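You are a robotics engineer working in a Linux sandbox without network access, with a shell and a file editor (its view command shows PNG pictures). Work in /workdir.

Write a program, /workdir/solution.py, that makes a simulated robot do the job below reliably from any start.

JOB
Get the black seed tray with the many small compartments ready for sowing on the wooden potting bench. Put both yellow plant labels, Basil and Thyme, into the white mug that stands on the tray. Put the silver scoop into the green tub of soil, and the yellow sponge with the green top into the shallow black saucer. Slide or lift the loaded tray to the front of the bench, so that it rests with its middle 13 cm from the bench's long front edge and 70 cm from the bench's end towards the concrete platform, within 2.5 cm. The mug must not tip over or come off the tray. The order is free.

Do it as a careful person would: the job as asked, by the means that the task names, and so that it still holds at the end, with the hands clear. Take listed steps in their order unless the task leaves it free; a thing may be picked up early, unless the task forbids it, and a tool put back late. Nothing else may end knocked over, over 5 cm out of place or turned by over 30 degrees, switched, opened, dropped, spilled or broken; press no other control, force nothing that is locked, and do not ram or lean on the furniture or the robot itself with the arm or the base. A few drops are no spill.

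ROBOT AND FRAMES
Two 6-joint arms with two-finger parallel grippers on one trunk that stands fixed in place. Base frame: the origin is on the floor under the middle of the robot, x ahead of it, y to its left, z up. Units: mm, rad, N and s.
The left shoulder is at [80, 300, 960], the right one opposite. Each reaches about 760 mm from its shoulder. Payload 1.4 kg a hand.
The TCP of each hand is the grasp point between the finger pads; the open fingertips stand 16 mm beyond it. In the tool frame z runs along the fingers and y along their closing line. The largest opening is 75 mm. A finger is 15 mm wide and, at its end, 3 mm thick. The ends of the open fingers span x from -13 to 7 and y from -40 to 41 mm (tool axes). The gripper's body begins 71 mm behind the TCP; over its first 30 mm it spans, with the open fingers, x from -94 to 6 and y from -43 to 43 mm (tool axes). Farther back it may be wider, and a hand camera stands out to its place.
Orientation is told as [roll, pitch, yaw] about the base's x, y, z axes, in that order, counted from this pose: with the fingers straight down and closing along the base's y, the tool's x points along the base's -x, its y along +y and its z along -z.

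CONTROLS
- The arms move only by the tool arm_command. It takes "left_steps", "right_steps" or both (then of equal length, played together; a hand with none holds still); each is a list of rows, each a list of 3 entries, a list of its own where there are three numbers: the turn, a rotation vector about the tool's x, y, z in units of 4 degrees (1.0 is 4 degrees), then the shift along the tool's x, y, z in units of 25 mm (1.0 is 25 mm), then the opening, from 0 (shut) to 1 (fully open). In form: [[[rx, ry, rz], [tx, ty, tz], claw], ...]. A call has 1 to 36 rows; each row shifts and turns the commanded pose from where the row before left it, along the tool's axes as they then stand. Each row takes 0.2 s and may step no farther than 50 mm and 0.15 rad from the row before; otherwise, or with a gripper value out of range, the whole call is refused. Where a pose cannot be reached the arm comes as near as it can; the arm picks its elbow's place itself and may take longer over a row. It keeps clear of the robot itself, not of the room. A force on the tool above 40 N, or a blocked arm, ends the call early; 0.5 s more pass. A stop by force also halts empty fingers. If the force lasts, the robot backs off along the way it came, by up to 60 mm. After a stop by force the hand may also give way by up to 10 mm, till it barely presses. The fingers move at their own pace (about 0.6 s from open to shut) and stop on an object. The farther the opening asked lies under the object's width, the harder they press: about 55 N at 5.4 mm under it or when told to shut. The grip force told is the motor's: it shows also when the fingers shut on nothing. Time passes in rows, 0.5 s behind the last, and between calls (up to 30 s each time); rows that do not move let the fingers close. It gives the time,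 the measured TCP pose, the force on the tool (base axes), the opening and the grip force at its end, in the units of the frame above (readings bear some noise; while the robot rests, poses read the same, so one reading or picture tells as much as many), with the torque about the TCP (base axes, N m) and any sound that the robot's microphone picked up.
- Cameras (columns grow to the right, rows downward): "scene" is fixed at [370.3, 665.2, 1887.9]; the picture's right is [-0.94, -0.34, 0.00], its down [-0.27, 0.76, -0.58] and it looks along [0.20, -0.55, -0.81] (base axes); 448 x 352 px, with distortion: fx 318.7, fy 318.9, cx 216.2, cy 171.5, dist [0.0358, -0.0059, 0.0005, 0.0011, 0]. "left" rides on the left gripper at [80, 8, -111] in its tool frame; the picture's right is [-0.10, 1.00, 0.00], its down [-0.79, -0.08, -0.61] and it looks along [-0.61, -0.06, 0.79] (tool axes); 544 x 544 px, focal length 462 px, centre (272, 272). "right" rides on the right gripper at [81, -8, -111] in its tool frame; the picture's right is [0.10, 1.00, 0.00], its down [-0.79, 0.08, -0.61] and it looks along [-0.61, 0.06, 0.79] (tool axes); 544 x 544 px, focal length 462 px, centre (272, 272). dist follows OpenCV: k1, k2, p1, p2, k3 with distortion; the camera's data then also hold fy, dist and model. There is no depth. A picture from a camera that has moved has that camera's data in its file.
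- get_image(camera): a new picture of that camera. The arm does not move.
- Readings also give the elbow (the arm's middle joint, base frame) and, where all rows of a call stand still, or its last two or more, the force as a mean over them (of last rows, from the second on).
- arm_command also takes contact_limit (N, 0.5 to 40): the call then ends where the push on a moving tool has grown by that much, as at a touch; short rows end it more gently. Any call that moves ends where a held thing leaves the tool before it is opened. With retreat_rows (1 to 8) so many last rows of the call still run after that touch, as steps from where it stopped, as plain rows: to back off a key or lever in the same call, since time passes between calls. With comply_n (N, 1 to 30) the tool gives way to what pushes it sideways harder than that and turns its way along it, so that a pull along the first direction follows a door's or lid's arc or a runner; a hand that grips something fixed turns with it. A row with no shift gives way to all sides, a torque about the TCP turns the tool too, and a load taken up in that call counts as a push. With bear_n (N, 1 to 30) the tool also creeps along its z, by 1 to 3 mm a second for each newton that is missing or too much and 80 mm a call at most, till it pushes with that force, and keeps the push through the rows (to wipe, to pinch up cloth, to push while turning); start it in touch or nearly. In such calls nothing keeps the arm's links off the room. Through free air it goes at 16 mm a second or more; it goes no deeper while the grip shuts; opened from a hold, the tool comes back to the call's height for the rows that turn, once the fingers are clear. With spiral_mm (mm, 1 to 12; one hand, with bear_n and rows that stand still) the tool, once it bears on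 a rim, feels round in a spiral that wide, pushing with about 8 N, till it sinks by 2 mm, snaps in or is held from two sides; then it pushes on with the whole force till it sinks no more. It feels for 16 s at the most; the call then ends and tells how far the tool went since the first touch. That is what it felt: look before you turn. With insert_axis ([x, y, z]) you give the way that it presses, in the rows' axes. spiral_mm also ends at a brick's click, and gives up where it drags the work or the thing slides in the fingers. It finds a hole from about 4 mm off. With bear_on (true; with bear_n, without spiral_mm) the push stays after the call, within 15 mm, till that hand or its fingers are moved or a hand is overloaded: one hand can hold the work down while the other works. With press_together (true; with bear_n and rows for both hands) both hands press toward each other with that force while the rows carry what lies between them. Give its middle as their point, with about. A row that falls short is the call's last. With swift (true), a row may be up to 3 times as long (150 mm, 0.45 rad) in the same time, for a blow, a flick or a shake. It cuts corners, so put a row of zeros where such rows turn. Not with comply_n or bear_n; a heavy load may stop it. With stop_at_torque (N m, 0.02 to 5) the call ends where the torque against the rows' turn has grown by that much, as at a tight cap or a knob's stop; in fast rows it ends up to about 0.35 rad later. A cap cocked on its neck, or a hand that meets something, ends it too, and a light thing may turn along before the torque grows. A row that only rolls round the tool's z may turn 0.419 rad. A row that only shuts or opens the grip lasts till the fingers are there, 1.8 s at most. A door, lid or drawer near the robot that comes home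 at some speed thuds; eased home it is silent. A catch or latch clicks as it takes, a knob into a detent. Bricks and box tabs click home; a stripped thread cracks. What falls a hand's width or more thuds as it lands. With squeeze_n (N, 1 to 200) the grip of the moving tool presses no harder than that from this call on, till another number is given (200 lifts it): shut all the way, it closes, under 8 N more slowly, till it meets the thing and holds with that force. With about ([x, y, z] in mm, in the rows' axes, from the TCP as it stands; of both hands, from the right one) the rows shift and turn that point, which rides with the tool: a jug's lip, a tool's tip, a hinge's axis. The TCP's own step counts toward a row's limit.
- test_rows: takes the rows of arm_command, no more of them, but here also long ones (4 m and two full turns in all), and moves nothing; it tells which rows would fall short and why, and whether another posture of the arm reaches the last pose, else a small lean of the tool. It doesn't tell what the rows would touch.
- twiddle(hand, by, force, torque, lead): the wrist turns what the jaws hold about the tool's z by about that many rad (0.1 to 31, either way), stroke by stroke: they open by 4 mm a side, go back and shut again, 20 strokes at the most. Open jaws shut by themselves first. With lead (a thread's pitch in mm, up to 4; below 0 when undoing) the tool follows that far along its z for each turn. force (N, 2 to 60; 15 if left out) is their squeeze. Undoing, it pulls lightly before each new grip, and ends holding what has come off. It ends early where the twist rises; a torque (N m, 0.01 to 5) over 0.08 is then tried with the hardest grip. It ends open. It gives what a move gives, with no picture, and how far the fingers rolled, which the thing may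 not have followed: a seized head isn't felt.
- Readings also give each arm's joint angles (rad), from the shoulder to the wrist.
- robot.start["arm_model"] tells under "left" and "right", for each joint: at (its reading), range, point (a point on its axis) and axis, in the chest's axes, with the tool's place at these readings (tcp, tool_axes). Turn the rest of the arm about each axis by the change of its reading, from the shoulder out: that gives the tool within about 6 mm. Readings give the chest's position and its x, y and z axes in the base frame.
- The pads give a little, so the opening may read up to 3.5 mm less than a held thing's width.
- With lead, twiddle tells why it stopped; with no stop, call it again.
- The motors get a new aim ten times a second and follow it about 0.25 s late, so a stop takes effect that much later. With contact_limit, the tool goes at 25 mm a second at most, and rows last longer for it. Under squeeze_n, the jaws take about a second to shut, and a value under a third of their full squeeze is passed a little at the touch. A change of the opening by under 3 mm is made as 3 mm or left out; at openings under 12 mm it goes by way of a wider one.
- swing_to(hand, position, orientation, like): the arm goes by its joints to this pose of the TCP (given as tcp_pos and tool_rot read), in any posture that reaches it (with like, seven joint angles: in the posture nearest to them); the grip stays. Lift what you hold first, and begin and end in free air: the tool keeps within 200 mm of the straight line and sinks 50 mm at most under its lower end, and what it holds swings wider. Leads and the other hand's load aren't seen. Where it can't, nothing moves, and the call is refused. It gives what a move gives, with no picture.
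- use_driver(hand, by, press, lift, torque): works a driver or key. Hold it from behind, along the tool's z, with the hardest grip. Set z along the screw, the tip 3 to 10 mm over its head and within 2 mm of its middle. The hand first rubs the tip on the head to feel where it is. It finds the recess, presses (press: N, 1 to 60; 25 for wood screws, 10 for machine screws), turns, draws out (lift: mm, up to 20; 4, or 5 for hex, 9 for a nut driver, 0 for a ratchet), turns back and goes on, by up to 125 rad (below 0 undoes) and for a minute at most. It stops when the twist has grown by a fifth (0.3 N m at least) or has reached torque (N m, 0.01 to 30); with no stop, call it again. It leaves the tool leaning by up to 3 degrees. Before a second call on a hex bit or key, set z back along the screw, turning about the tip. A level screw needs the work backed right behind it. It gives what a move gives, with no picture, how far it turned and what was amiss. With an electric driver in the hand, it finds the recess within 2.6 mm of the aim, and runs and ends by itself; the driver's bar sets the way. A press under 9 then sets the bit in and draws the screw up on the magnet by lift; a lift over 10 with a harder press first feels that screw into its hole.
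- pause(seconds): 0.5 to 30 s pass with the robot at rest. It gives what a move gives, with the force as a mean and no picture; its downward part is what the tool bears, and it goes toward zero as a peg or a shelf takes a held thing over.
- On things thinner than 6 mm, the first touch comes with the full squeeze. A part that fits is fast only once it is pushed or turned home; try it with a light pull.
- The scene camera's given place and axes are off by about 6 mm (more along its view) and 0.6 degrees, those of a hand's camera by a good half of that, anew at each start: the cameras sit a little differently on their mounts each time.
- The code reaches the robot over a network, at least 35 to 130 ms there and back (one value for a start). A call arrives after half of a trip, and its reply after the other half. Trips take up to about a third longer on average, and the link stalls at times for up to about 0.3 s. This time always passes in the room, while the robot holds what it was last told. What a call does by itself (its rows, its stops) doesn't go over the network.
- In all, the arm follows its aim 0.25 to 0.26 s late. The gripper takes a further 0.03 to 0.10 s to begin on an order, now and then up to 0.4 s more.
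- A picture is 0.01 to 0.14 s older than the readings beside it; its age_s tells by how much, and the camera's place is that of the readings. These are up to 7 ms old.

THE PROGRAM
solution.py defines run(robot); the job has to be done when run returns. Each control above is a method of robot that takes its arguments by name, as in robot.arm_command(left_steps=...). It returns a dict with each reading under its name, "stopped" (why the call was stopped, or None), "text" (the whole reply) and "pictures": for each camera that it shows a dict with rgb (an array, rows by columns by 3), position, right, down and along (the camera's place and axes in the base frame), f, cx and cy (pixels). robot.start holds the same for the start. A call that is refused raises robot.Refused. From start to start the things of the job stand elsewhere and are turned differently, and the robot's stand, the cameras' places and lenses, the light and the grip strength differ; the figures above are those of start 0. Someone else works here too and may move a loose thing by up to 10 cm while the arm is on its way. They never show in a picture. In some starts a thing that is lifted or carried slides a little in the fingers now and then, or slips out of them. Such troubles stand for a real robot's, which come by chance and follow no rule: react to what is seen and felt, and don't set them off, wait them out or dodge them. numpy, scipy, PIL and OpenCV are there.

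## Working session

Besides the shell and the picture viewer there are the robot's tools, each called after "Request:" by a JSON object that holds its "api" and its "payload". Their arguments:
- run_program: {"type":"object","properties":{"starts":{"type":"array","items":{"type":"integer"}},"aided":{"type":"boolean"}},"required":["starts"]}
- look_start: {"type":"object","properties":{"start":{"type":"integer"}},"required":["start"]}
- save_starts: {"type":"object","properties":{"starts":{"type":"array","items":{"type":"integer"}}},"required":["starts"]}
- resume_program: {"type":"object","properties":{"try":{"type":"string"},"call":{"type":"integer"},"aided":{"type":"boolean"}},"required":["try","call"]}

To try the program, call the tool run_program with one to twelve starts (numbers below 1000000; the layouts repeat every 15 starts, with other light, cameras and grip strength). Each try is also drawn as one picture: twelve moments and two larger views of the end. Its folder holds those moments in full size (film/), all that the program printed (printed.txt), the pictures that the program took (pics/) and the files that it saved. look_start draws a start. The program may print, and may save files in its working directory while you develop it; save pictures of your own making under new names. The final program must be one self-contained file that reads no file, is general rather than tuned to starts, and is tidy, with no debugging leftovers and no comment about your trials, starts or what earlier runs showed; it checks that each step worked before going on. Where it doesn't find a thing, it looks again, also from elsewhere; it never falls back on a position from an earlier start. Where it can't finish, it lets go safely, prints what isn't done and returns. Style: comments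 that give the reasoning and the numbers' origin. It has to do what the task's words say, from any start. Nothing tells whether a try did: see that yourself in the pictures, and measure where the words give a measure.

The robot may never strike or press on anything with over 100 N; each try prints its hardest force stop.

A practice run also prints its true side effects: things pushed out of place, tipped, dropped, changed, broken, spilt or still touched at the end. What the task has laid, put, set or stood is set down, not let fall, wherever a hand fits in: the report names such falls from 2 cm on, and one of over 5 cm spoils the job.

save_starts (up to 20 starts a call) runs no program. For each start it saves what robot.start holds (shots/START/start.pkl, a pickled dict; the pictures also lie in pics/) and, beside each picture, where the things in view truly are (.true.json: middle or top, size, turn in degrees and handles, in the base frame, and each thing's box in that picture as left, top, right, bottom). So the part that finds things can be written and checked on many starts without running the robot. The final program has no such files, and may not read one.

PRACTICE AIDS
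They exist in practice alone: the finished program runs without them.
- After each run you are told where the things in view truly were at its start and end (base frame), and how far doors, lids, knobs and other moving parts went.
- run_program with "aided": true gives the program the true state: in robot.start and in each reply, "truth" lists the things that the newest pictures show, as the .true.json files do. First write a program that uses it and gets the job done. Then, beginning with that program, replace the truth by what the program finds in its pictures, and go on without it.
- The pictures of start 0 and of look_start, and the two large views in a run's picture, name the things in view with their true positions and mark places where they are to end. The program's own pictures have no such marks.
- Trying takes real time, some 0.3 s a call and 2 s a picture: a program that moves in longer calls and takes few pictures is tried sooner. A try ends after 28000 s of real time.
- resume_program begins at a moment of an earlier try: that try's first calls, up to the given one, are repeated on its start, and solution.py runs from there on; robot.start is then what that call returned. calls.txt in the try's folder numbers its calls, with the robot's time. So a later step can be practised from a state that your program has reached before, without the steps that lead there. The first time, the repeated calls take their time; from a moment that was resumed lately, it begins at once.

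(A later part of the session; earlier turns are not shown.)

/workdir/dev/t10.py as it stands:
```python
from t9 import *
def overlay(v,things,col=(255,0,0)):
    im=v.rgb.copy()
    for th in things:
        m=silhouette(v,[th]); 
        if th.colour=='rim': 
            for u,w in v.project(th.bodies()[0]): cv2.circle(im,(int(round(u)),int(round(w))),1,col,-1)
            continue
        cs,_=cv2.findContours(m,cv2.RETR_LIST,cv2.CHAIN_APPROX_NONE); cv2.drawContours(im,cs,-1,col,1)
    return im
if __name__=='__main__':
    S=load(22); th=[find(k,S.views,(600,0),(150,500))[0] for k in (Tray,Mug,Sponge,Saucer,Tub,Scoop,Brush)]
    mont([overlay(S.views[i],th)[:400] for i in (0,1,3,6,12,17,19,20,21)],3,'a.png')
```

```bash
cd /workdir/dev; cat src/f_plan.py src/g_job.py
```

```text
# ---------------------------------------------------------------- planning

# The functions of this part give (cost, option) pairs; a cost of 1 is about a degree off the best.

def label_grips(label, others, side):
    """A flat label can only be pinched by its edges, with the fingertips on the bench: across the
    stem, along the head beside the stem, or across the head. The last grip of the list serves when
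    the head points at the robot, and takes the label into the mug head first."""
    azimuth = bearing(at(label.xy, 0) - SWIVEL[side])
    for yaw, place, opening, width, cost in ((0, (0, 0), 26, 11, 10), (90, (35, -19), 48, 35.5, 0),
                                             (-90, (35, 19), 48, 35.5, 0), (0, (39, 0), 75, 62, 15),
                                             (180, (-36, 0), 26, 11, 70)):
        # The wrist is softest in the arm's plane: fingers far apart in it may miss the 2 mm edge.
        cost += 0.8 * width * abs(np.sin(np.radians(label.yaw + yaw - azimuth)))
        for tilt in range(-15, 46, 5):
            R = attitude(yaw, tilt)
            corners = np.array([[-8, 0, 15.5], [6, 0, 15.5]]) @ R.T
            touch = corners[corners[:, 2].argmin()] if abs(tilt) > 5 else corners.mean(0)
            grip = Grip(Label, (at(place, -corners[:, 2].min()) - at(touch, 0), R), opening, width)
            # The fingers' way over the bench should not cross the other label.
            p, R = grip.tool(label.frame())
            way = p + np.array([(x, sign * y / 2, 15) for x in (-8, 6) for sign in (1, -1)
                                for y in (width + 2, (width + opening) / 2, opening + 6)]) @ R.T
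            crowded = any((other.outside(way, flat=True) < 1).any() for other in others)
            yield cost + abs(tilt) + 150 * crowded, grip


def label_places(grip, mug, side, second):
    """Where a label may be let go. It leans away from the robot, and settles that way; so the
    first goes in further back and the second in front of it."""
    head_first = grip.pose[1][0, 0] > 0.5
    azimuth = bearing(at(mug.xy, 0) - SWIVEL[side])
    for yaw, steep, gap in itertools.product(range(-45, 46, 15), range(60, 91, 5), (5, 15, 25, 35, 45)):
        R = turn(2, np.radians(azimuth + yaw)) @ turn(1, -np.radians(steep))
        run = (75 - gap) / np.tan(np.radians(steep))         # from its foot to the rim's height
        ahead = (-6 if second else 2) - 0.25 * run if head_first else (-13 if second else 2) - 0.5 * run
        foot = at(mug.xy, mug.z + Mug.hollow[2] + gap) + ahead * heading(azimuth + yaw)
        yield abs(steep - 75) + abs(yaw) / 3 + 0.7 * gap, (foot + 52.5 * R[:, 0], R @ turn(2, np.pi * head_first))


def sponge_grips():
    """Across its width. Being soft and light, it gives way to fingers that stand a little askew."""
    for flip, tilt, roll, askew, back in itertools.product((0, 180), range(0, 56, 5), (0, -10, 10),
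                                                           (0, -10, 10), (0, 12, 24)):
        R = turn(2, np.radians(flip + askew)) @ turn(0, np.radians(roll)) @ attitude(0, tilt)
        yield (abs(tilt - 35) + 2 * abs(roll) + 3 * abs(askew) + back,
               Grip(Sponge, (at(-back * heading(flip), 21 + abs(roll) / 2), R), 75, 60))


def sponge_places(grip, saucer, side):
    square = bearing(at(saucer.xy, 0) - SWIVEL[side]) - bearing(-grip.pose[1][:, 0])
    for yaw in range(-60, 61, 10):
        yield abs(yaw), (at(saucer.xy, saucer.z + Saucer.hollow[2]), turn(2, np.radians(square + yaw)))


def scoop_grips():
    """Across the handle. That is round, so the hand may lean to either side of it."""
    for flip, tilt, roll, u in itertools.product((0, 180), range(-20, 51, 10), range(-40, 41, 10), (45, 60, 75)):
        R = turn(1, -SCOOP_RISE) @ turn(0, np.radians(roll)) @ attitude(flip, tilt)
        yield (abs(tilt - 15) / 3 + abs(roll) / 2 + (u - 45) / 2,
               Grip(Scoop, (np.array([u, 0, 15.5 + u * SCOOP_RISE]) - 3 * R[:, 2], R), 46, 18))


def scoop_places(tub):
    """The scoop is longer than the tub is wide: its tip stands on the soil, 60 mm from the middle,
    and its handle lies on the opposite rim, or comes to lie there."""
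    for yaw, pitch, roll in itertools.product(range(0, 360, 15), (24, 28, 32), (0, -12, 12, -24, 24)):
        R = turn(2, np.radians(yaw)) @ turn(1, -np.radians(pitch)) @ turn(0, np.radians(roll))
        tip = at(tub.xy, tub.z + Tub.hollow[2]) - 60 * heading(yaw)
        yield 3 * (pitch - 24) + abs(roll), (tip + 109 * R[:, 0], R)


def tray_grips(tray, mug, way):
    """On a rib or the rim, with the fingertips 14 mm deep in the cells beside it. The tray follows
    best if the pull goes through the middle of its weight, most of which is the mug's."""
    across = np.cross(UP, way) / np.linalg.norm(way)
    cells_u, cells_v = (Tray.ribs_u[1:] + Tray.ribs_u[:-1]) / 2, (Tray.ribs_v[1:] + Tray.ribs_v[:-1]) / 2
    ribs = [(u, v, yaw) for u in cells_u for v in Tray.ribs_v for yaw in (0, 180)]
    ribs += [(u, v, yaw) for u in Tray.ribs_u for v in cells_v for yaw in (90, -90)]
    for (u, v, yaw), tilt in itertools.product(ribs, range(0, 51, 5)):
        R = attitude(yaw, tilt)
        lever = (tray.to_world([u, v, 0]) - at((tray.xy + 2 * mug.xy) / 3, 0)) @ across
        yield (abs(lever) + abs(tilt - 25) / 2,
               Grip(Tray, (np.array([u, v, 38]) - 15 * R[:, 2] + tilt / 10 * heading(yaw), R), 32, 10))


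# ---------------------------------------------------------------- the job

# Poses of the left hand (x, y, z, yaw, tilt, spin) whose pictures overlap and together cover the
# bench as far as the arm reaches; the right hand takes their mirror images. The spun ones look
# down more steeply, and the middle ones see the same grain as the other hand.
SWEEP = [(380, 510, 1075, 32, 22, 0), (430, 350, 1075, 8, 22, 0), (420, 180, 1075, -16, 22, 0),
         (400, 30, 1075, -25, 26, 0), (420, -80, 1070, -42, 44, 20), (430, -50, 1080, -43, 40, 100),
         (490, 130, 1090, -22, 35, 100), (510, 330, 1090, 4, 35, 100), (470, 500, 1090, 26, 35, 90),
         (500, 400, 1090, 13, 35, -100), (500, 210, 1090, -12, 35, -100)]
PARKED = (330, 400, 1060, 20, 18, 0)
HOVER = 60                       # how far a hand stands back from its grip to look at the thing
TRAY_GOAL = (130, -700, 0)       # from the bench's corner, as the job gives it


def own_pose(hand, x, y, z, yaw, tilt, spin):
    sign = 1 if hand.side == "left" else -1
    return hand.to_true((np.array([x, sign * y, z], float), attitude(sign * yaw, tilt, sign * spin)))


class Job:
    def __init__(self, robot):
        self.hands = self.right, self.left = Hand(robot, "right"), Hand(robot, "left")
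        self.things, self.corner = {}, None
        self.under = []          # the second label, while things[Label] is the upper one
        self.in_mug = 0

    def other(self, hand):
        return self.left if hand is self.right else self.right

    def obstacles(self, *but):
        found = [FullMug(thing.pose) if kind is Mug else thing
                 for kind, thing in self.things.items() if kind not in (Label, *but)]
        return found + ([] if self.corner is None else [Backdrop(self.corner)])

    def go(self, hand, pose, near=None, step=32):
        """Travels clear of everything; near is a kind that is given only the room it really takes."""
        other = self.other(hand)
        obstacles = self.obstacles(near) + ([self.things[near]] if near else [])
        hand.travel(pose, obstacles + [Arm(other, other.pose())], step)

    def park(self, hand):
        if distance(hand.pose(), own_pose(hand, *PARKED))[0] > 30:
            self.go(hand, own_pose(hand, *PARKED))

    # ------------------------------------------------------------ looking

    def survey_bench(self):
        survey = Survey()
        for hand in self.hands:
            hand.survey, hand.bias = survey, np.zeros(3)
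        for hand in self.hands:
            for place in SWEEP + [PARKED]:
                hand.travel(own_pose(hand, *place), [])
                if place is not PARKED:
                    hand.look()
            survey.calibrate_mount(hand.side)
        survey.anchor()
        views = list(survey.views)
        self.corner, sharpness = find_corner(views)
        note("corner", self.corner, sharpness)
        survey.front = self.corner[0] + 25
        self.corner_seen = sharpness > 0.015
        centre = Thing(self.corner).to_world([190, -620, 0])
        for kind in (Tray, Mug, Sponge, Saucer, Tub, Scoop, Brush):
            self.locate(kind, views, centre, (160, 580))
        self.locate(Label, views, centre, (190, 580))

    def locate(self, kind, views, centre, half):
        """Finds a thing afresh, or forgets it; tells which."""
        self.things.pop(kind, None)
        if kind is not Label:
            thing, quality = find(kind, views, centre, half)
            note(kind.name, thing and thing.pose, quality)
            if quality > kind.enough:
                self.things[kind] = thing
            return kind in self.things
        for count in range(2 - self.in_mug, 0, -1):
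            labels, quality = find_labels(views, centre, half, count)
            note("labels", [label.pose for label in labels], quality)
            if quality > Label.enough:
                some = best_views(views, labels[0], 3)
                if count == 2 and edge_shown(*labels, some) < edge_shown(*labels[::-1], some):
                    labels.reverse()
                self.things[Label], *self.under = labels
                return True
        return False

    def viewpoint(self, hand, point, arms, turned=None):
        """A pose, clear of the other arm, whose camera has a point in the free part of its picture,
        from near and steep above, and with the hand spun about as asked."""
        sight = MOUNT_AXES[hand.side] @ [0, -0.29, 0.957]            # the ray to row 130
        azimuth, options = bearing(point - SWIVEL[hand.side]), []
        for yaw, tilt, spin, away in itertools.product(range(-60, 61, 20), range(0, 85, 7),
                                                       range(-100, 101, 25), (380, 450, 520)):
            R = attitude(azimuth + yaw, tilt, spin)
            p = point - R @ (away * sight + MOUNT_PLACE[hand.side])
            cost = np.degrees(np.arccos(-(R @ sight)[2])) + away / 10
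            if p[0] > 280:
                options.append((cost + (0 if turned is None else 0.15 * abs(spin - turned)), (p, R)))
        balls, obstacles = hand.balls(), self.obstacles()
        return cheapest(options, hand.strain, lambda pose: tight(room(pose, balls, obstacles), 30, 31),
                        lambda pose: tight(min(Arm(hand, pose).gap(arm) for arm in arms), 40, 80))[1]

    def look(self, hand):
        other, hidden = self.other(hand), np.zeros((0, 4))
        if hand.held:
            hidden = placed(hand.held.load(), hand.pose())
        return hand.look(np.vstack([hidden, Arm(other, other.pose()).balls]))

    def search(self, hand, kind):
        """Looks for a thing from three sides, as far round its last place as it may have been moved."""
        old, other, views = self.things[kind], self.other(hand), []
        for shift, turned in (((-50, 0, 0), 0), ((20, 60, 0), -100), ((20, -60, 0), 100)):
            pose = self.viewpoint(hand, at(old.xy, old.z) + shift, [Arm(other, other.pose())], turned)
            if pose is not None:
                self.go(hand, pose)
                views.append(self.look(hand))
        for each in (Tray, Mug) if kind in (Tray, Mug) else (kind,):
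            if not self.locate(each, views, self.things[each].xy, 140):
                raise Failed(f"the {each.name} is not where it was")

    def seen_again(self, hand, kind, within):
        """A thing as a new picture shows it, if that is still where it was."""
        old, view = self.things[kind], self.look(hand)
        group = fit([old] + (self.under if kind is Label else []), [view], 2.0)[0]
        quality = agreement(group, [view])
        note("confirm", kind.name, group[0].pose - old.pose, quality, view.located)
        return group[0] if quality > kind.enough and np.linalg.norm(group[0].xy - old.xy) < within else None

    # ------------------------------------------------------------ taking and putting

    def taking(self, hand, grip, thing):
        """The surcharge on a grip for the reach and the room that it needs."""
        pose, kind = grip.tool(thing.frame()), grip.kind
        if (cost := hand.strain(pose, backed_off(pose, HOVER))) < np.inf:
            cost += tight(room(pose, hand_balls(grip.opening), self.obstacles(kind), bench=False), 2, 12)
            cost += tight(room(pose, BODY, self.obstacles(kind) + [thing]), 4, 12)
        return cost

    def placing(self, hand, grip, vessel, frames):
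        """The cost of the best of the given places in a vessel, and the tool's poses in and above it."""
        balls, load = hand_balls(grip.opening), grip.load()
        obstacles = self.obstacles(grip.kind, type(vessel)) + [vessel]

        def poses(frame):
            inside = grip.tool(frame)
            lowest = (inside[0][2] + load[:, :3] @ inside[1][2] - load[:, 3]).min()
            return inside, shifted(inside, (vessel.z + vessel.hollow[3] + 20 - lowest) * UP)

        return cheapest([(cost, poses(frame)) for cost, frame in frames], lambda way: hand.strain(*way),
                        lambda way: tight(room(way[0], balls, obstacles), 2, 8),
                        lambda way: tight(room(shifted(way[0], 10 * UP), load, [vessel]), 2, 8))

    def take(self, plan):
        """Shuts a hand on a thing; plan() gives the hand and the grip for where it now lies."""
        for _ in range(4):
            hand, grip = plan()
            kind = grip.kind
            note("plan", hand.side, kind.name, grip.pose[0], np.degrees(Rotation.from_matrix(grip.pose[1] @ FINGERS_DOWN).as_euler("yxz")))
            self.go(hand, backed_off(grip.tool(self.things[kind].frame()), HOVER))
            if thing := self.seen_again(hand, kind, 12):
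                self.things[kind] = thing
                pose = grip.tool(thing.frame())
                over = shifted(pose, kind.clear * UP)
                hand.grip(grip.opening, rest=1)
                hand.move(over)
                hand.settle(over)
                hand.advance(shifted(pose, -kind.press * UP), step=4)
                state(hand, "touch")
                hand.level() if kind.press else hand.settle(pose, 3.0, 2)
                state(hand, "down")
                if self.seen_again(hand, kind, 8):
                    hand.grip(0, rest=8, squeeze_n=kind.squeeze)
                    state(hand, "shut")
                    if abs(hand.opening - grip.width) < kind.give:
                        return hand, grip
                    hand.grip(grip.opening)
                hand.move(over, step=6)
                hand.move(backed_off(pose, HOVER))
            hand.grip(75, rest=2)
            self.park(self.other(hand))
            self.search(hand, kind)
        raise Failed(f"the {kind.name} could not be gripped")

    def drag(self, hand, kind, grip_cost):
        """Draws a flat thing that no grip can take to a better place, under the shut fingertips."""
        thing, obstacles = self.things[kind], self.obstacles(kind)
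        touch = thing.to_world(kind.top)
        azimuth = bearing(touch - SWIVEL[hand.side])

        def press(way):
            options = []
            for yaw, tilt in itertools.product((0, -20, 20), range(10, 56, 5)):
                R = attitude(azimuth + yaw, tilt)
                start = touch - R @ [6, 0, 15.5], R
                options.append((abs(yaw) / 4 + tilt / 5, (start, shifted(start, way))))
            return cheapest(options, lambda poses: hand.strain(*poses, backed_off(poses[0], HOVER)),
                            lambda poses: tight(min(room(pose, hand_balls(0), obstacles, bench=False)
                                                    for pose in straight(*poses, 20) + [poses[0]]), 2, 10))

        def free(way):
            now = room(thing.frame(), kind.balls, obstacles, bench=False)
            frames = straight(thing.frame(), shifted(thing.frame(), way), 15)
            depth = (placed(kind.balls, frames[-1])[:, :3] - at(self.corner, 0)) @ heading(self.corner[2])
            gap = min(room(frame, kind.balls, obstacles, bench=False) for frame in frames)
            return tight(depth.min(), 15, 35) + tight(gap, min(now - 1, 5), 6)

        ways = [(length / 6, length * heading(yaw)) for length in (40, 80, 120, 160) for yaw in range(0, 360, 20)]
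        way = cheapest(ways, free, lambda way: press(way)[0], lambda way: grip_cost(kind(thing.pose + way)))[1]
        if way is None:
            raise Failed(f"the {kind.name} is out of reach")
        start, end = press(way)[1]
        note("drag", kind.name, way, np.degrees(np.arccos(-start[1][2, 2])))
        self.go(hand, backed_off(start, HOVER))
        if self.seen_again(hand, kind, 8):
            hand.grip(0, squeeze_n=10)
            hand.move(shifted(start, 12 * UP))
            hand.settle(shifted(start, 12 * UP))
            hand.advance(shifted(start, -10 * UP), step=4)
            state(hand, "pressed")
            hand.advance(shifted(hand.pose(), way), step=6)
            state(hand, "dragged")
            hand.move(shifted(end, 40 * UP), step=8)
            hand.grip(75)
            self.things[kind] = kind(thing.pose + way)
        self.search(hand, kind)

    def check_hold(self, hand, by_sight=True):
        """Makes sure that the hand still holds its thing, and sees whether that has slid."""
        grip = hand.held
        hand.follow([], rest=1)
        if abs(hand.opening - grip.width) > grip.kind.give:
            hand.held = None
            raise Failed(f"the {grip.kind.name} slipped out")
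        if by_sight and grip.kind is not Scoop:      # its blade fills the picture and has no outline there
            view = hand.look()
            hand.held = fit_held(grip, view, hand.survey.tool_of(view))

    def put(self, hand, eye, kind, vessel, grips, places):
        """Takes a thing and lets it go in a vessel, on which the camera of the hand eye keeps watch."""
        known = {}

        def placing(grip):
            key = grip.pose[0].tobytes(), grip.pose[1].tobytes()
            if key not in known:
                known[key] = self.placing(hand, grip, self.things[vessel], places(grip))
            return known[key]

        def best_grip(thing):
            return cheapest(grips(thing), lambda grip: self.taking(hand, grip, thing), lambda grip: placing(grip)[0])

        def plan():
            for dragged in itertools.count():
                if grip := best_grip(self.things[kind])[1]:
                    break
                if dragged == 3 or kind is Scoop:
                    raise Failed(f"no grip takes the {kind.name} into the {vessel.name}")
                self.drag(hand, kind, lambda thing: best_grip(thing)[0])
            if eye is not hand:
                pose = grip.tool(self.things[kind].frame())
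                arms = [Arm(hand, pose) for pose in (hand.pose(), pose, backed_off(pose, HOVER), *placing(grip)[1])]
                post = self.viewpoint(eye, self.things[vessel].to_world([0, 0, vessel.hollow[3]]), arms)
                if post is None:
                    raise Failed(f"the {vessel.name} cannot be watched")
                self.go(eye, post)
            return hand, grip

        hand.held = grip = self.take(plan)[1]
        hand.taken_at = grip.tool(self.things.pop(kind).frame())
        hand.move(shifted(hand.taken_at, 45 * UP), step=6)
        self.check_hold(hand)
        poses = placing(hand.held)[1] or placing(grip)[1]
        self.go(hand, poses[1], vessel, step=22)
        self.check_hold(hand)
        if not self.seen_again(eye, vessel, 10):
            raise Failed(f"the {vessel.name} is not where it was")
        inside, above = placing(hand.held)[1] or poses
        hand.settle(above)
        state(hand, "above")
        check(self, "above", hand, vessel)
        hand.advance(shifted(inside, 15 * UP), step=8)
        hand.settle(shifted(inside, 15 * UP))
        hand.advance(shifted(inside, -kind.seat * UP), step=4)
        self.check_hold(hand, by_sight=False)
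        state(hand, "inside")
        self.look(eye)
        check(self, "inside", hand, vessel)
        hand.held = None
        hand.grip(grip.opening)
        hand.advance(shifted(backed_off(hand.pose(), 50), 25 * UP), step=10)
        hand.grip(75, rest=0)
        self.look(eye)
        check(self, "released", hand, vessel)

    # ------------------------------------------------------------ the steps

    def put_label(self):
        self.put(self.right, self.left, Label, Mug, lambda label: label_grips(label, self.under, "right"),
                 lambda grip: label_places(grip, self.things[Mug], "right", self.in_mug))
        self.in_mug += 1
        if self.under:
            self.things[Label] = self.under.pop()

    def put_sponge(self):
        self.put(self.right, self.right, Sponge, Saucer, lambda _: sponge_grips(),
                 lambda grip: sponge_places(grip, self.things[Saucer], "right"))

    def put_scoop(self):
        self.put(self.left, self.right, Scoop, Tub, lambda _: scoop_grips(), lambda _: scoop_places(self.things[Tub]))

    def tray_way(self):
        return at(Thing(self.corner).to_world(TRAY_GOAL)[:2] - self.things[Tray].xy, 0)

    def plan_slide(self):
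        tray, way = self.things[Tray], self.tray_way()

        def arriving(option):
            hand, grip = option
            end = shifted(grip.tool(tray.frame()), way)
            return (hand.strain(end, backed_off(end, HOVER))
                    + tight(room(end, hand_balls(grip.opening), self.obstacles(Tray, Mug)), 5, 15))

        options = [(cost, (hand, grip)) for cost, grip in tray_grips(tray, self.things[Mug], way)
                   for hand in self.hands]
        option = cheapest(options, lambda option: self.taking(*option, tray), arriving)[1]
        if option is None:
            raise Failed("the tray is out of reach")
        return option

    def slide_tray(self):
        hand, grip = self.take(self.plan_slide)
        way = self.tray_way()
        end = shifted(grip.tool(self.things[Tray].frame()), way)
        hand.advance(shifted(end, -3 * UP), step=7)
        hand.settle(end, 3.0, 2)
        state(hand, "slid")
        for kind in (Tray, Mug):
            self.things[kind] = kind(self.things[kind].pose + way)
        hand.grip(grip.opening)
        hand.move(shifted(end, 25 * UP), step=6)
        hand.move(backed_off(end, HOVER))
        hand.grip(75, rest=2)
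        self.search(hand, Tray)
        note("tray way", self.tray_way())
        self.park(hand)
```

```bash
cd /workdir/dev; cat dbg.py exp.py plan1.py show.py seen.py
```

```text
import pickle, os, time
np.set_printoptions(suppress=True, linewidth=200, precision=1)
class Spy:
    def __init__(s, robot):
        s.r = robot; s.start = robot.start; s.log = [('start', {}, robot.start)]; s.Refused = robot.Refused; s.truth = {}
        s.note(robot.start)
    def note(s, r):
        if r.get('truth'):
            t = r['truth']; t = t['things'] if isinstance(t, dict) else t
            d = {}
            for x in t: d.setdefault(x['name'], []).append(x)
            s.truth.update(d)
    def __getattr__(s, name):
        f = getattr(s.r, name)
        def call(**kw):
            r = f(**kw); s.log.append((name, kw, r)); s.note(r); return r
        return call
    def save(s): pickle.dump(s.log, open('log.pkl', 'wb'))
def state(h, tag=''):
    r = h.reply; p, R = h.pose(); s = h.side
    print(tag, 't', r['time_s'], 'true', p, 'read-aim', h.reading()[0] - h.aim[0], np.degrees(rot_vector(h.reading()[1] @ h.aim[1].T)), 'roll %.1f' % np.degrees(np.arcsin(R[2, 1])), 'F', r[s + '_contact_force'], 'open', r[s + '_opening'], r[s + '_grip_force'], r['stopped'], [v for k, v in r.items() if 'reach' in k or 'sound' in k])
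def jmove(h, p, R):
    q0, _ = joints(h.side, *h.aim); q1, sl = joints(h.side, *h.to_reading(np.array(p, float), R))
    if sl < 0: print('UNREACHABLE', p, sl); return False
    n = int(np.abs(q1 - q0).max() / 0.05) + 1
    path = []; last = h.aim
    for k in range(1, n + 1):
        x = skeleton(h.side, q0 + (q1 - q0) * k / n)[2]; path += straight(last, x, 35); last = x
    h.follow(path, 1); return True
def labels(spy): return [(x['centre'], x['yaw'], x['tilt'], x['foot_top_z']) for x in spy.truth['plant label']]
def note(*a): print(*[round(x,2) if isinstance(x,float) else x for x in a])
def check(job, tag, hand, vessel):
    spy = job.left.robot
    if not spy.truth: return
    vn, tn = {Mug: ('enamel mug', 'plant label'), Saucer: ('black pot saucer', 'sponge'), Tub: ('green soil tub', 'soil scoop')}[vessel]
    m = at(spy.truth[vn][0]['centre'], 880) - [16 * (vessel is Mug), 0, 0]
    print(' ', tag, 'truth', [(np.array(x['centre']) - m, x.get('tilt'), x.get('foot_top_z')) for x in spy.truth[tn]], 'believed', None if hand.held is None else hand.held.frame(hand.pose())[0] - at(job.things[vessel].xy, 880))
def start(robot):
    job = Job(robot)
    for h in (job.right, job.left):
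        h.move(shifted(h.pose(), 105 * UP), step=25); job.park(h)
    job.survey_bench()
    return job
def run(robot):
    spy = Spy(robot)
    try: main(spy)
    finally: spy.save()
SEEN = []
_seen_again, _look = Job.seen_again, Hand.look
def _look2(self, *a):
    v = _look(self, *a); self.last_view = v; return v
def _seen2(self, hand, kind, *a):
    old = self.things[kind]; under = [l.pose for l in self.under]; r = _seen_again(self, hand, kind, *a); v = hand.last_view
    SEEN.append(dict(kind=kind.__name__, pose=old.pose, under=under, c=v.c, R=v.R, f=v.f, centre=v.centre, rgb=v.rgb, free=v.free, ok=r is not None))
    pickle.dump(SEEN, open('seen.pkl', 'wb')); return r
Hand.look, Job.seen_again = _look2, _seen2
def main(robot):
    job = start(robot)
    for step in (job.put_label, job.put_label, lambda: job.park(job.left), job.put_sponge, lambda: job.park(job.right), job.put_scoop, lambda: job.park(job.left), job.slide_tray):
        try: step()
        except Failed as e: print('FAILED', e); return
    print('.' * 3000)
from plan0 import *
import sol
sol.note=lambda *a:None
def job_of(n):
    S,th=scene(n); j=Job.__new__(Job); j.left=FH('left',S); j.right=FH('right',S); j.hands=j.right,j.left
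    j.things={k:k(v.pose) for k,v in th.items() if not isinstance(k,str)}; L=[Label(l.pose) for l in th['labels']]; j.things[Label]=L[0]; j.under=L[1:]; j.corner=th['corner']; j.in_mug=0
    for h in j.hands: h.held=None; h.reply={h.side+'_opening':75}
    return j
def tilt_of(R): return np.degrees(np.arccos(-R[2,2]))
def desc(g): return '%s%s'%(g.pose[0].round(),np.degrees(Rotation.from_matrix(g.pose[1]@FINGERS_DOWN).as_euler("yxz")).round())
def plan(j,hand,vessel,grips,places):
    t=time.time(); pl=lambda g:j.placing(hand,g,j.things[vessel],places(g))
    c,g=cheapest(grips,lambda g:j.taking(hand,g,j.things[g.kind]),lambda g:pl(g)[0])
    if g is None: return 'NONE take=%s %.0fs'%(cheapest(grips,lambda g:j.taking(hand,g,j.things[g.kind]))[0],time.time()-t)
    i=pl(g)[1][0]; f=g.frame(i); pose=g.tool(j.things[g.kind].frame())
    arms=[Arm(hand,p) for p in (own_pose(hand,*PARKED),pose,backed_off(pose,60),*pl(g)[1])]; m=j.things[vessel].to_world([0,0,vessel.hollow[3]])
    post=j.viewpoint(j.other(hand),m,arms)
    return 'c%.0f %s -> t%.0f z%.0f y%.0f p%.0f r%.0f eye %s %.0fs'%(c,desc(g),tilt_of(i[1]),i[0][2],bearing(f[1][:,0]),np.degrees(np.arcsin(f[1][2,0])),np.degrees(np.arcsin(f[1][2,1])),post and (post[0]+post[1]@[80,0,-111]-m).round(),time.time()-t)
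if __name__=='__main__':
  for n in map(int,sys.argv[2:]):
    j=job_of(n); out=[]
    if 'L' in sys.argv[1]:
      for k in range(2):
        out.append(plan(j,j.right,Mug,list(label_grips(j.things[Label],j.under,'right')),lambda g:label_places(g,j.things[Mug],'right',k)))
        if j.under: j.things[Label]=j.under.pop()
    if 'S' in sys.argv[1]: out.append(plan(j,j.right,Saucer,list(sponge_grips()),lambda g:sponge_places(g,j.things[Saucer],'right')))
    if 'C' in sys.argv[1]: out.append(plan(j,j.left,Tub,list(scoop_grips()),lambda g:scoop_places(j.things[Tub])))
    if 'T' in sys.argv[1]:
        for k in (Sponge,Scoop): del j.things[k]
        t=time.time()
        try: h,g=j.plan_slide(); out.append('%s %s way %s %.0fs'%(h.side,desc(g),j.tray_way()[:2].round(),time.time()-t))
        except Failed as e: out.append(str(e))
    print(n,' | '.join(out))
from replay import *
import glob
# usage: show.py rundir first last [cols size]
P=list(pictures(glob.glob(f'../runs/{sys.argv[1]}*/log.pkl')[0])); print(len(P))
idx=eval(sys.argv[2]); idx=[i%len(P) for i in idx]
mont([P[i][1]['rgb'] for i in idx],int(sys.argv[3]) if len(sys.argv)>3 else 5,'a.png',int(sys.argv[4]) if len(sys.argv)>4 else 340,labels=idx)
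from t10 import *
def view_of(d):
    v=View.__new__(View); Camera.__init__(v,d['c'],d['R'],d['f'],d['centre']); v.rgb=d['rgb']; v.free=d['free']; v.sort_colours(); return v
if __name__=='__main__':
    D=pickle.load(open('scoops.pkl','rb'))
    mont([overlay(view_of(d),[Scoop(d['pose'])])[:400] for d in D[:8]],4,'a.png',420)
```

View /workdir/start0/pics/000_scene.png

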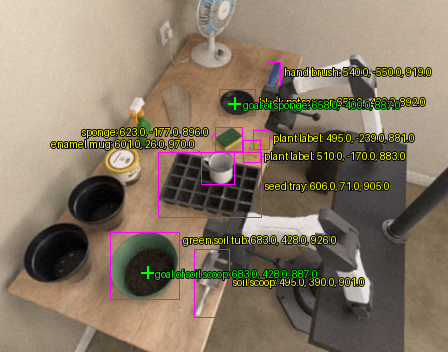

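```bash
cd /workdir; ls runs; ls runs/012*; cat runs/012*/printed.txt | cut -c1-220 | head -80; cat dev/plan0.py dev/replay.py dev/mont.py dev/t10.py dev/t14.py
```

```text
002_start1
003_start0
004_start0
005_start0
006_start1
006_start10
006_start12
006_start13
006_start14
006_start2
006_start3
006_start4
006_start5
006_start6
006_start7
006_start9
007_start15
007_start16
007_start17
007_start18
007_start19
007_start20
007_start21
007_start22
008_start23
008_start24
008_start25
008_start26
008_start27
008_start28
008_start29
009_start15
009_start18
010_start17
010_start19
011_start17
011_start19
012_start17
012_start19
runs/012_start17:
calls.txt
film
film.png
log.pkl
pics
printed.txt
solution.py

runs/012_start19:
calls.txt
film
film.png
log.pkl
pics
printed.txt
solution.py
corner [446.6 619.9   0.5] 0.044769324
tray [648.5  81.7   6.5] 0.81
mug [631.4  37.2   0. ] 0.41
sponge [ 673.3 -161.6   34.8] 0.97
saucer [ 631.8 -347.4    0. ] 0.95
tub [678.3 423.4   0. ] 0.79
scoop [485.3 410.1  94.2] 0.78
brush [ 538.5 -555.2   90. ] 0.73
labels [array([ 523. , -228.5,   90.4]), array([ 512.2, -168.7,   89. ])] 0.84
plan right label [35.  17.2 16.5] [-15.   0. -90.]
confirm label [0.5 0.1 1. ] 0.98 True
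touch t 133.9 true [ 495.7 -133.5  895.1] read-aim [ 1.7  1.5 12.7] [ 0.4 -0.7 -0.2] roll 0.1 F [5.3, 2.0, 6.8] open 47.9 0.0 None []
down t 133.9 true [ 495.7 -133.5  895.1] read-aim [ 1.7  1.5 12.7] [ 0.4 -0.7 -0.2] roll 0.1 F [5.3, 2.0, 6.8] open 47.9 0.0 None []
confirm label [-0.5 -0.1 -0.8] 0.94 True
shut t 137.2 true [ 496.4 -130.8  895.3] read-aim [ 2.6  2.8 12.4] [ 0.8 -1.   0.2] roll 0.4 F [-4.4, -1.5, 2.4] open 35.3 12.0 None []
hold 35.3 [2.  1.5 0. ] 0.61 0.87
hold 35.3 [0. 0. 0.] 0.66 0.66
confirm mug [0.4 0.8 0. ] 0.19 True
above t 151.9 true [ 629.4   57.  1114.9] read-aim [-3.2 -2.   2.8] [-0.1  0.2  0.2] roll 69.9 F [-2.7, -2.4, -0.9] open 35.3 12.4 None []
  above truth [(array([  9.,   5., 202.]), 68, [1033.0, 1131.0]), (array([-109., -265.,    1.]), 0, [880.0, 882.0])] believed [  8.8   4.6 196.9]
inside t 161.0 true [ 629.2   58.2 1051.6] read-aim [ 0.5 -0.1 -9. ] [-0.6  0.9  0.2] roll 70.3 F [5.0, 3.0, 1.8] open 35.3 11.9 None []
  inside truth [(array([  9.,   5., 138.]), 68, [969.0, 1067.0]), (array([-109., -265.,    1.]), 0, [880.0, 882.0])] believed [  9.    5.9 133.7]
  released truth [(array([-2.,  3., 96.]), 52, [934.0, 1019.0]), (array([-109., -265.,    1.]), 0, [880.0, 882.0])] believed None
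plan right label [35.  17.2 16.5] [-15.   0. -90.]
confirm label [0.  0.1 0. ] 0.98 True
touch t 181.4 true [ 505.2 -193.6  894.9] read-aim [ 0.3 -0.6 15.1] [ 0.  -0.7  0.1] roll 0.4 F [5.3, 1.2, 7.9] open 48.2 0.1 None []
down t 183.9 true [ 504.6 -192.2  895. ] read-aim [-0.3  0.8 15.2] [ 0.5 -0.7  0.3] roll 0.2 F [4.1, -0.2, 7.7] open 48.2 0.0 None []
confirm label [ 0.  -0.1  0. ] 0.97 True
shut t 187.5 true [ 505.9 -194.4  895.5] read-aim [ 0.3  0.2 15.2] [ 0.6 -1.1  0.3] roll 0.3 F [2.7, 0.5, 6.3] open 35.3 10.6 None []
hold 35.3 [ 0.   2.  -0.5] 0.89 0.9
hold 35.3 [0.5 0.5 0. ] 0.79 0.81
confirm mug [0.4 0.5 0. ] 0.24 True
above t 203.8 true [ 613.4   46.3 1116.7] read-aim [-1.9 -2.4  1.8] [ 0.2 -0.1  0. ] roll 75.0 F [-4.6, -2.5, -0.7] open 35.3 10.7 None []
  above truth [(array([-2.,  3., 96.]), 52, [934.0, 1019.0]), (array([ -4.,  -3., 204.]), 75, [1033.0, 1134.0])] believed [ -3.4  -2.1 198.6]
inside t 209.9 true [ 612.7   45.9 1058.7] read-aim [-1.5 -0.4  7.6] [ 0.3 -0.4  0.1] roll 75.2 F [0.7, 0.3, 2.3] open 35.3 11.4 None []
  inside truth [(array([-2.,  3., 96.]), 52, [934.0, 1019.0]), (array([ -5.,  -3., 146.]), 75, [974.0, 1077.0])] believed [ -3.9  -2.6 140.6]
  released truth [(array([-1.,  3., 96.]), 52, [933.0, 1019.0]), (array([ -5.,  -5., 102.]), 71, [925.0, 1039.0])] believed None
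plan right sponge [ 0.  0. 21.] [-50.   0.  -0.]
confirm sponge [ 1.4  1.2 -0.2] 0.74 True
touch t 238.3 true [ 677.7 -160.2  905.6] read-aim [ 1.7 -1.6 10.1] [ 0.1 -0.8  0.6] roll -0.1 F [0.9, -0.8, 2.3] open 74.9 0.1 None []
down t 240.7 true [ 674.1 -160.4  894.5] read-aim [ 0.3 -1.7 -2.8] [-0.   0.2  0.2] roll 0.2 F [-5.3, -0.9, -1.7] open 74.9 0.0 None []
confirm sponge [0.1 2.1 0.5] 0.88 True
shut t 244.5 true [ 675.8 -162.3  895.7] read-aim [ 1.1 -1.  -1.6] [-0.1 -0.1  0.1] roll -0.0 F [1.2, -0.6, 0.6] open 54.4 5.2 None []
hold 54.4 [3.5 1.  0. ] 0.47 0.77
hold 54.4 [ 1. -1.  0.] 0.82 0.84
confirm saucer [-0.5 -4.   0. ] 0.9 False
above t 255.8 true [ 631.1 -346.7  940. ] read-aim [ 1.5  1.4 -6.7] [0.  1.  0.7] roll 0.1 F [4.5, -0.5, -0.1] open 54.4 5.1 None []
  above truth [(array([-2.,  4., 60.]), None, None)] believed [ 0.7  0.6 42.3]
inside t 263.1 true [ 630.7 -347.8  899.6] read-aim [ 1.2 -0.2  9.5] [-0.1 -0.8 -0.1] roll -0.0 F [0.6, 0.3, 1.5] open 54.4 5.1 None []
  inside truth [(array([-3.,  2., 21.]), None, None)] believed [ 0.5 -0.5  1.9]
  released truth [(array([-3.,  2., 20.]), None, None)] believed None
plan left scoop [74.7  1.9 28.8] [-10.9 -39.5  -7. ]
confirm scoop [-0.4 -1.2  0. ] 0.74 True
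touch t 300.0 true [480.1 484.8 913.8] read-aim [1.7 0.1 4.9] [ 0.3 -0.8 -0.4] roll -40.3 F [-0.6, 0.9, 2.1] open 46.1 0.1 None []
down t 301.2 true [478.9 484.  909.2] read-aim [2.8 0.7 4.5] [ 0.3 -0.8 -0.1] roll -39.6 F [-0.7, -0.1, 2.3] open 46.1 0.1 None []
confirm scoop [ 1.9 -3.   0. ] 0.51 True
shut t 304.4 true [478.3 485.8 910.3] read-aim [2.6 0.6 4.1] [ 0.3 -0.7 -0.1] roll -39.6 F [-2.8, -0.9, 0.2] open 21.2 52.9 None []
confirm tub [ 0.1 -0.6  0. ] 0.83 True
above t 319.9 true [ 647.   515.  1078.1] read-aim [ -0.    0.2 -23.6] [-0.3  3.4 -0.1] roll -41.7 F [4.5, 0.8, -0.6] open 21.2 52.6 None []
  above truth [(array([-13.,  31., 162.]), 26, [972.0, 1112.0])] believed [ -9.7  38.6 142.1]
inside t 329.7 true [648.2 514.5 998.9] read-aim [-2.6 -1.6 -4.1] [-0.   1.4 -0.2] roll -43.6 F [-2.0, -0.7, -0.9] open 21.2 53.3 None []
  inside truth [(array([-10.,  31.,  84.]), 27, [893.0, 1035.0])] believed [-6.6 38.5 63.5]
  released truth [(array([-8., 34., 73.]), 25, [886.0, 1020.0])] believed None
plan left tray [ 20.5 105.   48.6] [-45.   0.  -0.]
FAILED the left arm has no free way
corner [440.8 625.8   0.8] 0.034169294
tray [597.2  82.4   6.8] 0.82
mug [580.1  37.4   0. ] 0.5
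sponge [ 645.  -118.3  123.2] 0.96
saucer [ 630.2 -342.6    0. ] 0.96
tub [642.9 419.9   0. ] 0.79
scoop [479.5 441.9  85. ] 0.79
brush [ 538.2 -552.6   90. ] 0.71
labels [array([ 495.8, -216. ,   15.5]), array([ 509.7, -164.4,   91.4])] 0.95
plan right label [40.8  0.  16.5] [-15.   0.  -0.]
confirm label [ 0.4  0.9 -0.8] 0.98 True
touch t 129.2 true [ 536.4 -203.4  895.5] read-aim [ 1.7  0.3 15.2] [ 0.6 -1.3  0.2] roll -0.1 F [8.1, 0.7, 7.0] open 74.8 0.1 None []
down t 129.2 true [ 536.4 -203.4  895.5] read-aim [ 1.7  0.3 15.2] [ 0.6 -1.3  0.2] roll -0.1 F [8.1, 0.7, 7.0] open 74.8 0.1 None []
confirm label [ 0.4  0.2 -0.1] 0.98 True
shut t 132.8 true [ 536.1 -201.1  895.9] read-aim [ 1.3  2.7 14.8] [ 1.  -1.3  0.2] roll 0.2 F [-2.4, -1.8, 4.9] open 61.4 13.7 None []
from t10 import *
import itertools
class FH(Hand):
    def __init__(s,side,S): s.side=side; s.survey=S; s.bias=np.zeros(3); s.load=np.zeros((0,4))
def scene(n):
    import os
    if os.path.exists(f'T{n}.pkl'): return pickle.load(open(f'T{n}.pkl','rb'))
    S=load(n); th={k:find(k,S.views,(600,0),(150,540))[0] for k in (Tray,Mug,Sponge,Saucer,Tub,Scoop,Brush)}
    L=find_labels(S.views,(560,-180),(130,200),2)[0]; vs=best_views(S.views,L[0],3)
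    if edge_shown(L[0],L[1],vs)<edge_shown(L[1],L[0],vs): L=L[::-1]
    th['labels']=L; th['corner']=find_corner(S.views)[0]
    if n==21: th[Scoop]=find(Scoop,S.views,(500,300),(100,100))[0]
    S.views=[]; S.pairs=[]
    pickle.dump((S,th),open(f'T{n}.pkl','wb')); return S,th
if __name__=='__main__':
  for n in range(15,30):
    S,th=scene(n); h=FH('right',S); sp=th[Sponge]; obs=[th[k] for k in (Tray,Mug,Saucer,Brush)]
    ok=[]
    for flip,tilt,roll,mis,u in itertools.product((0,180),range(0,61,5),(0,-10,10,-20,20),(0,-10,10),(0,-15,-25)):
        R=turn(2,np.radians(sp.yaw+flip+mis))@turn(0,np.radians(roll))@attitude(0,tilt); p=at(sp.xy+u*heading(sp.yaw+flip)[:2],902)
        sl=h.slack((p,R))
        if sl>0.08 and room((p,R),hand_balls(75),obs)>3: ok.append((abs(roll)+abs(mis)*1.5,tilt,roll,mis,u,sl))
    ok.sort(); c=ok[0][0] if ok else None
    d=sp.xy-[80,-300]; ds=th[Saucer].xy-[80,-300]
    tm=min([t for t in range(0,70,5) if h.slack((at(th[Saucer].xy-15*ds/np.linalg.norm(ds),908),attitude(bearing(ds),t)))>0.08],default=None)
    print(n,'r %.0f delta %.0f'%(np.linalg.norm(d),wrap(sp.yaw-bearing(d),180)),'cost',c,sorted({o[1:4] for o in ok if o[0]==c}),'saucer r %.0f'%np.linalg.norm(ds),tm)
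from sol import *
import pickle,time,sys
from mont import mont
np.set_printoptions(suppress=True,linewidth=200,precision=1)
def rd(r,side): return (np.array(r[side+'_tcp_pos']),Rotation.from_euler('xyz',r[side+'_tool_rot']).as_matrix()@FINGERS_DOWN)
def pictures(path):
    l=pickle.load(open(path,'rb')); last=l[0][2]
    for n,kw,r in l[1:]:
        if 'left_tcp_pos' in r: last=r
        if n=='get_image': yield kw['camera'],r['pictures'][kw['camera']],last,r.get('truth')
import sys,pickle,cv2,numpy as np
def mont(ims,cols,path,sz=None,labels=None):
    out=[]
    for i,im in enumerate(ims):
        im=np.ascontiguousarray(im)
        if im.ndim==2: im=np.dstack([im]*3)
        if sz: 
            k=sz/max(im.shape[:2]); im=cv2.resize(im,None,fx=k,fy=k,interpolation=cv2.INTER_AREA if k<1 else cv2.INTER_CUBIC)
        im=im.copy(); cv2.putText(im,str(labels[i] if labels else i),(5,20),0,0.7,(255,0,0),2); out.append(im)
    h=max(i.shape[0] for i in out); w=max(i.shape[1] for i in out)
    M=np.zeros((h*((len(out)+cols-1)//cols),w*cols,3),np.uint8)
    for i,im in enumerate(out): M[i//cols*h:i//cols*h+im.shape[0],i%cols*w:i%cols*w+im.shape[1]]=im
    cv2.imwrite(path,M[...,::-1])
from t9 import *
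def overlay(v,things,col=(255,0,0)):
    im=v.rgb.copy()
    for th in things:
        m=silhouette(v,[th]); 
        if th.colour=='rim': 
            for u,w in v.project(th.bodies()[0]): cv2.circle(im,(int(round(u)),int(round(w))),1,col,-1)
            continue
        cs,_=cv2.findContours(m,cv2.RETR_LIST,cv2.CHAIN_APPROX_NONE); cv2.drawContours(im,cs,-1,col,1)
    return im
if __name__=='__main__':
    S=load(22); th=[find(k,S.views,(600,0),(150,500))[0] for k in (Tray,Mug,Sponge,Saucer,Tub,Scoop,Brush)]
    mont([overlay(S.views[i],th)[:400] for i in (0,1,3,6,12,17,19,20,21)],3,'a.png')
from seen import *
import sol
D=pickle.load(open('scoops.pkl','rb'))
class Handle(Scoop): parts=Scoop.parts[1:]
ev0=sol.evidence
def ev(view,kind):
    like = {name: share.astype(np.float32) / 255 for name, share in view.likeness.items()}
    return 2*np.minimum(like['silver']+like['black'],1)-view.free
for mode in (0,1):
  sol.evidence=ev if mode else ev0
  for d in D:
    out=[]
    for sh in ([0,0,0],[0,20,0],[0,-20,0],[15,0,0],[40,40,0]):
        v=view_of(d); th=Handle(d['pose']+sh)
        v.hide(placed(np.array([(u,w,22,22) for u in (-100,-70,-40,-20,0) for w in (-25,0,25)]),th.frame())); v.sort_colours()
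        g=fit([th],[v],2.0)[0]; out.append('%s %.2f/%.2f'%((g[0].pose-th.pose).round(),agreement([th],[v]),agreement(g,[v])))
    print(mode,' | '.join(out).replace('. ',' ').replace('  ',' '))
```

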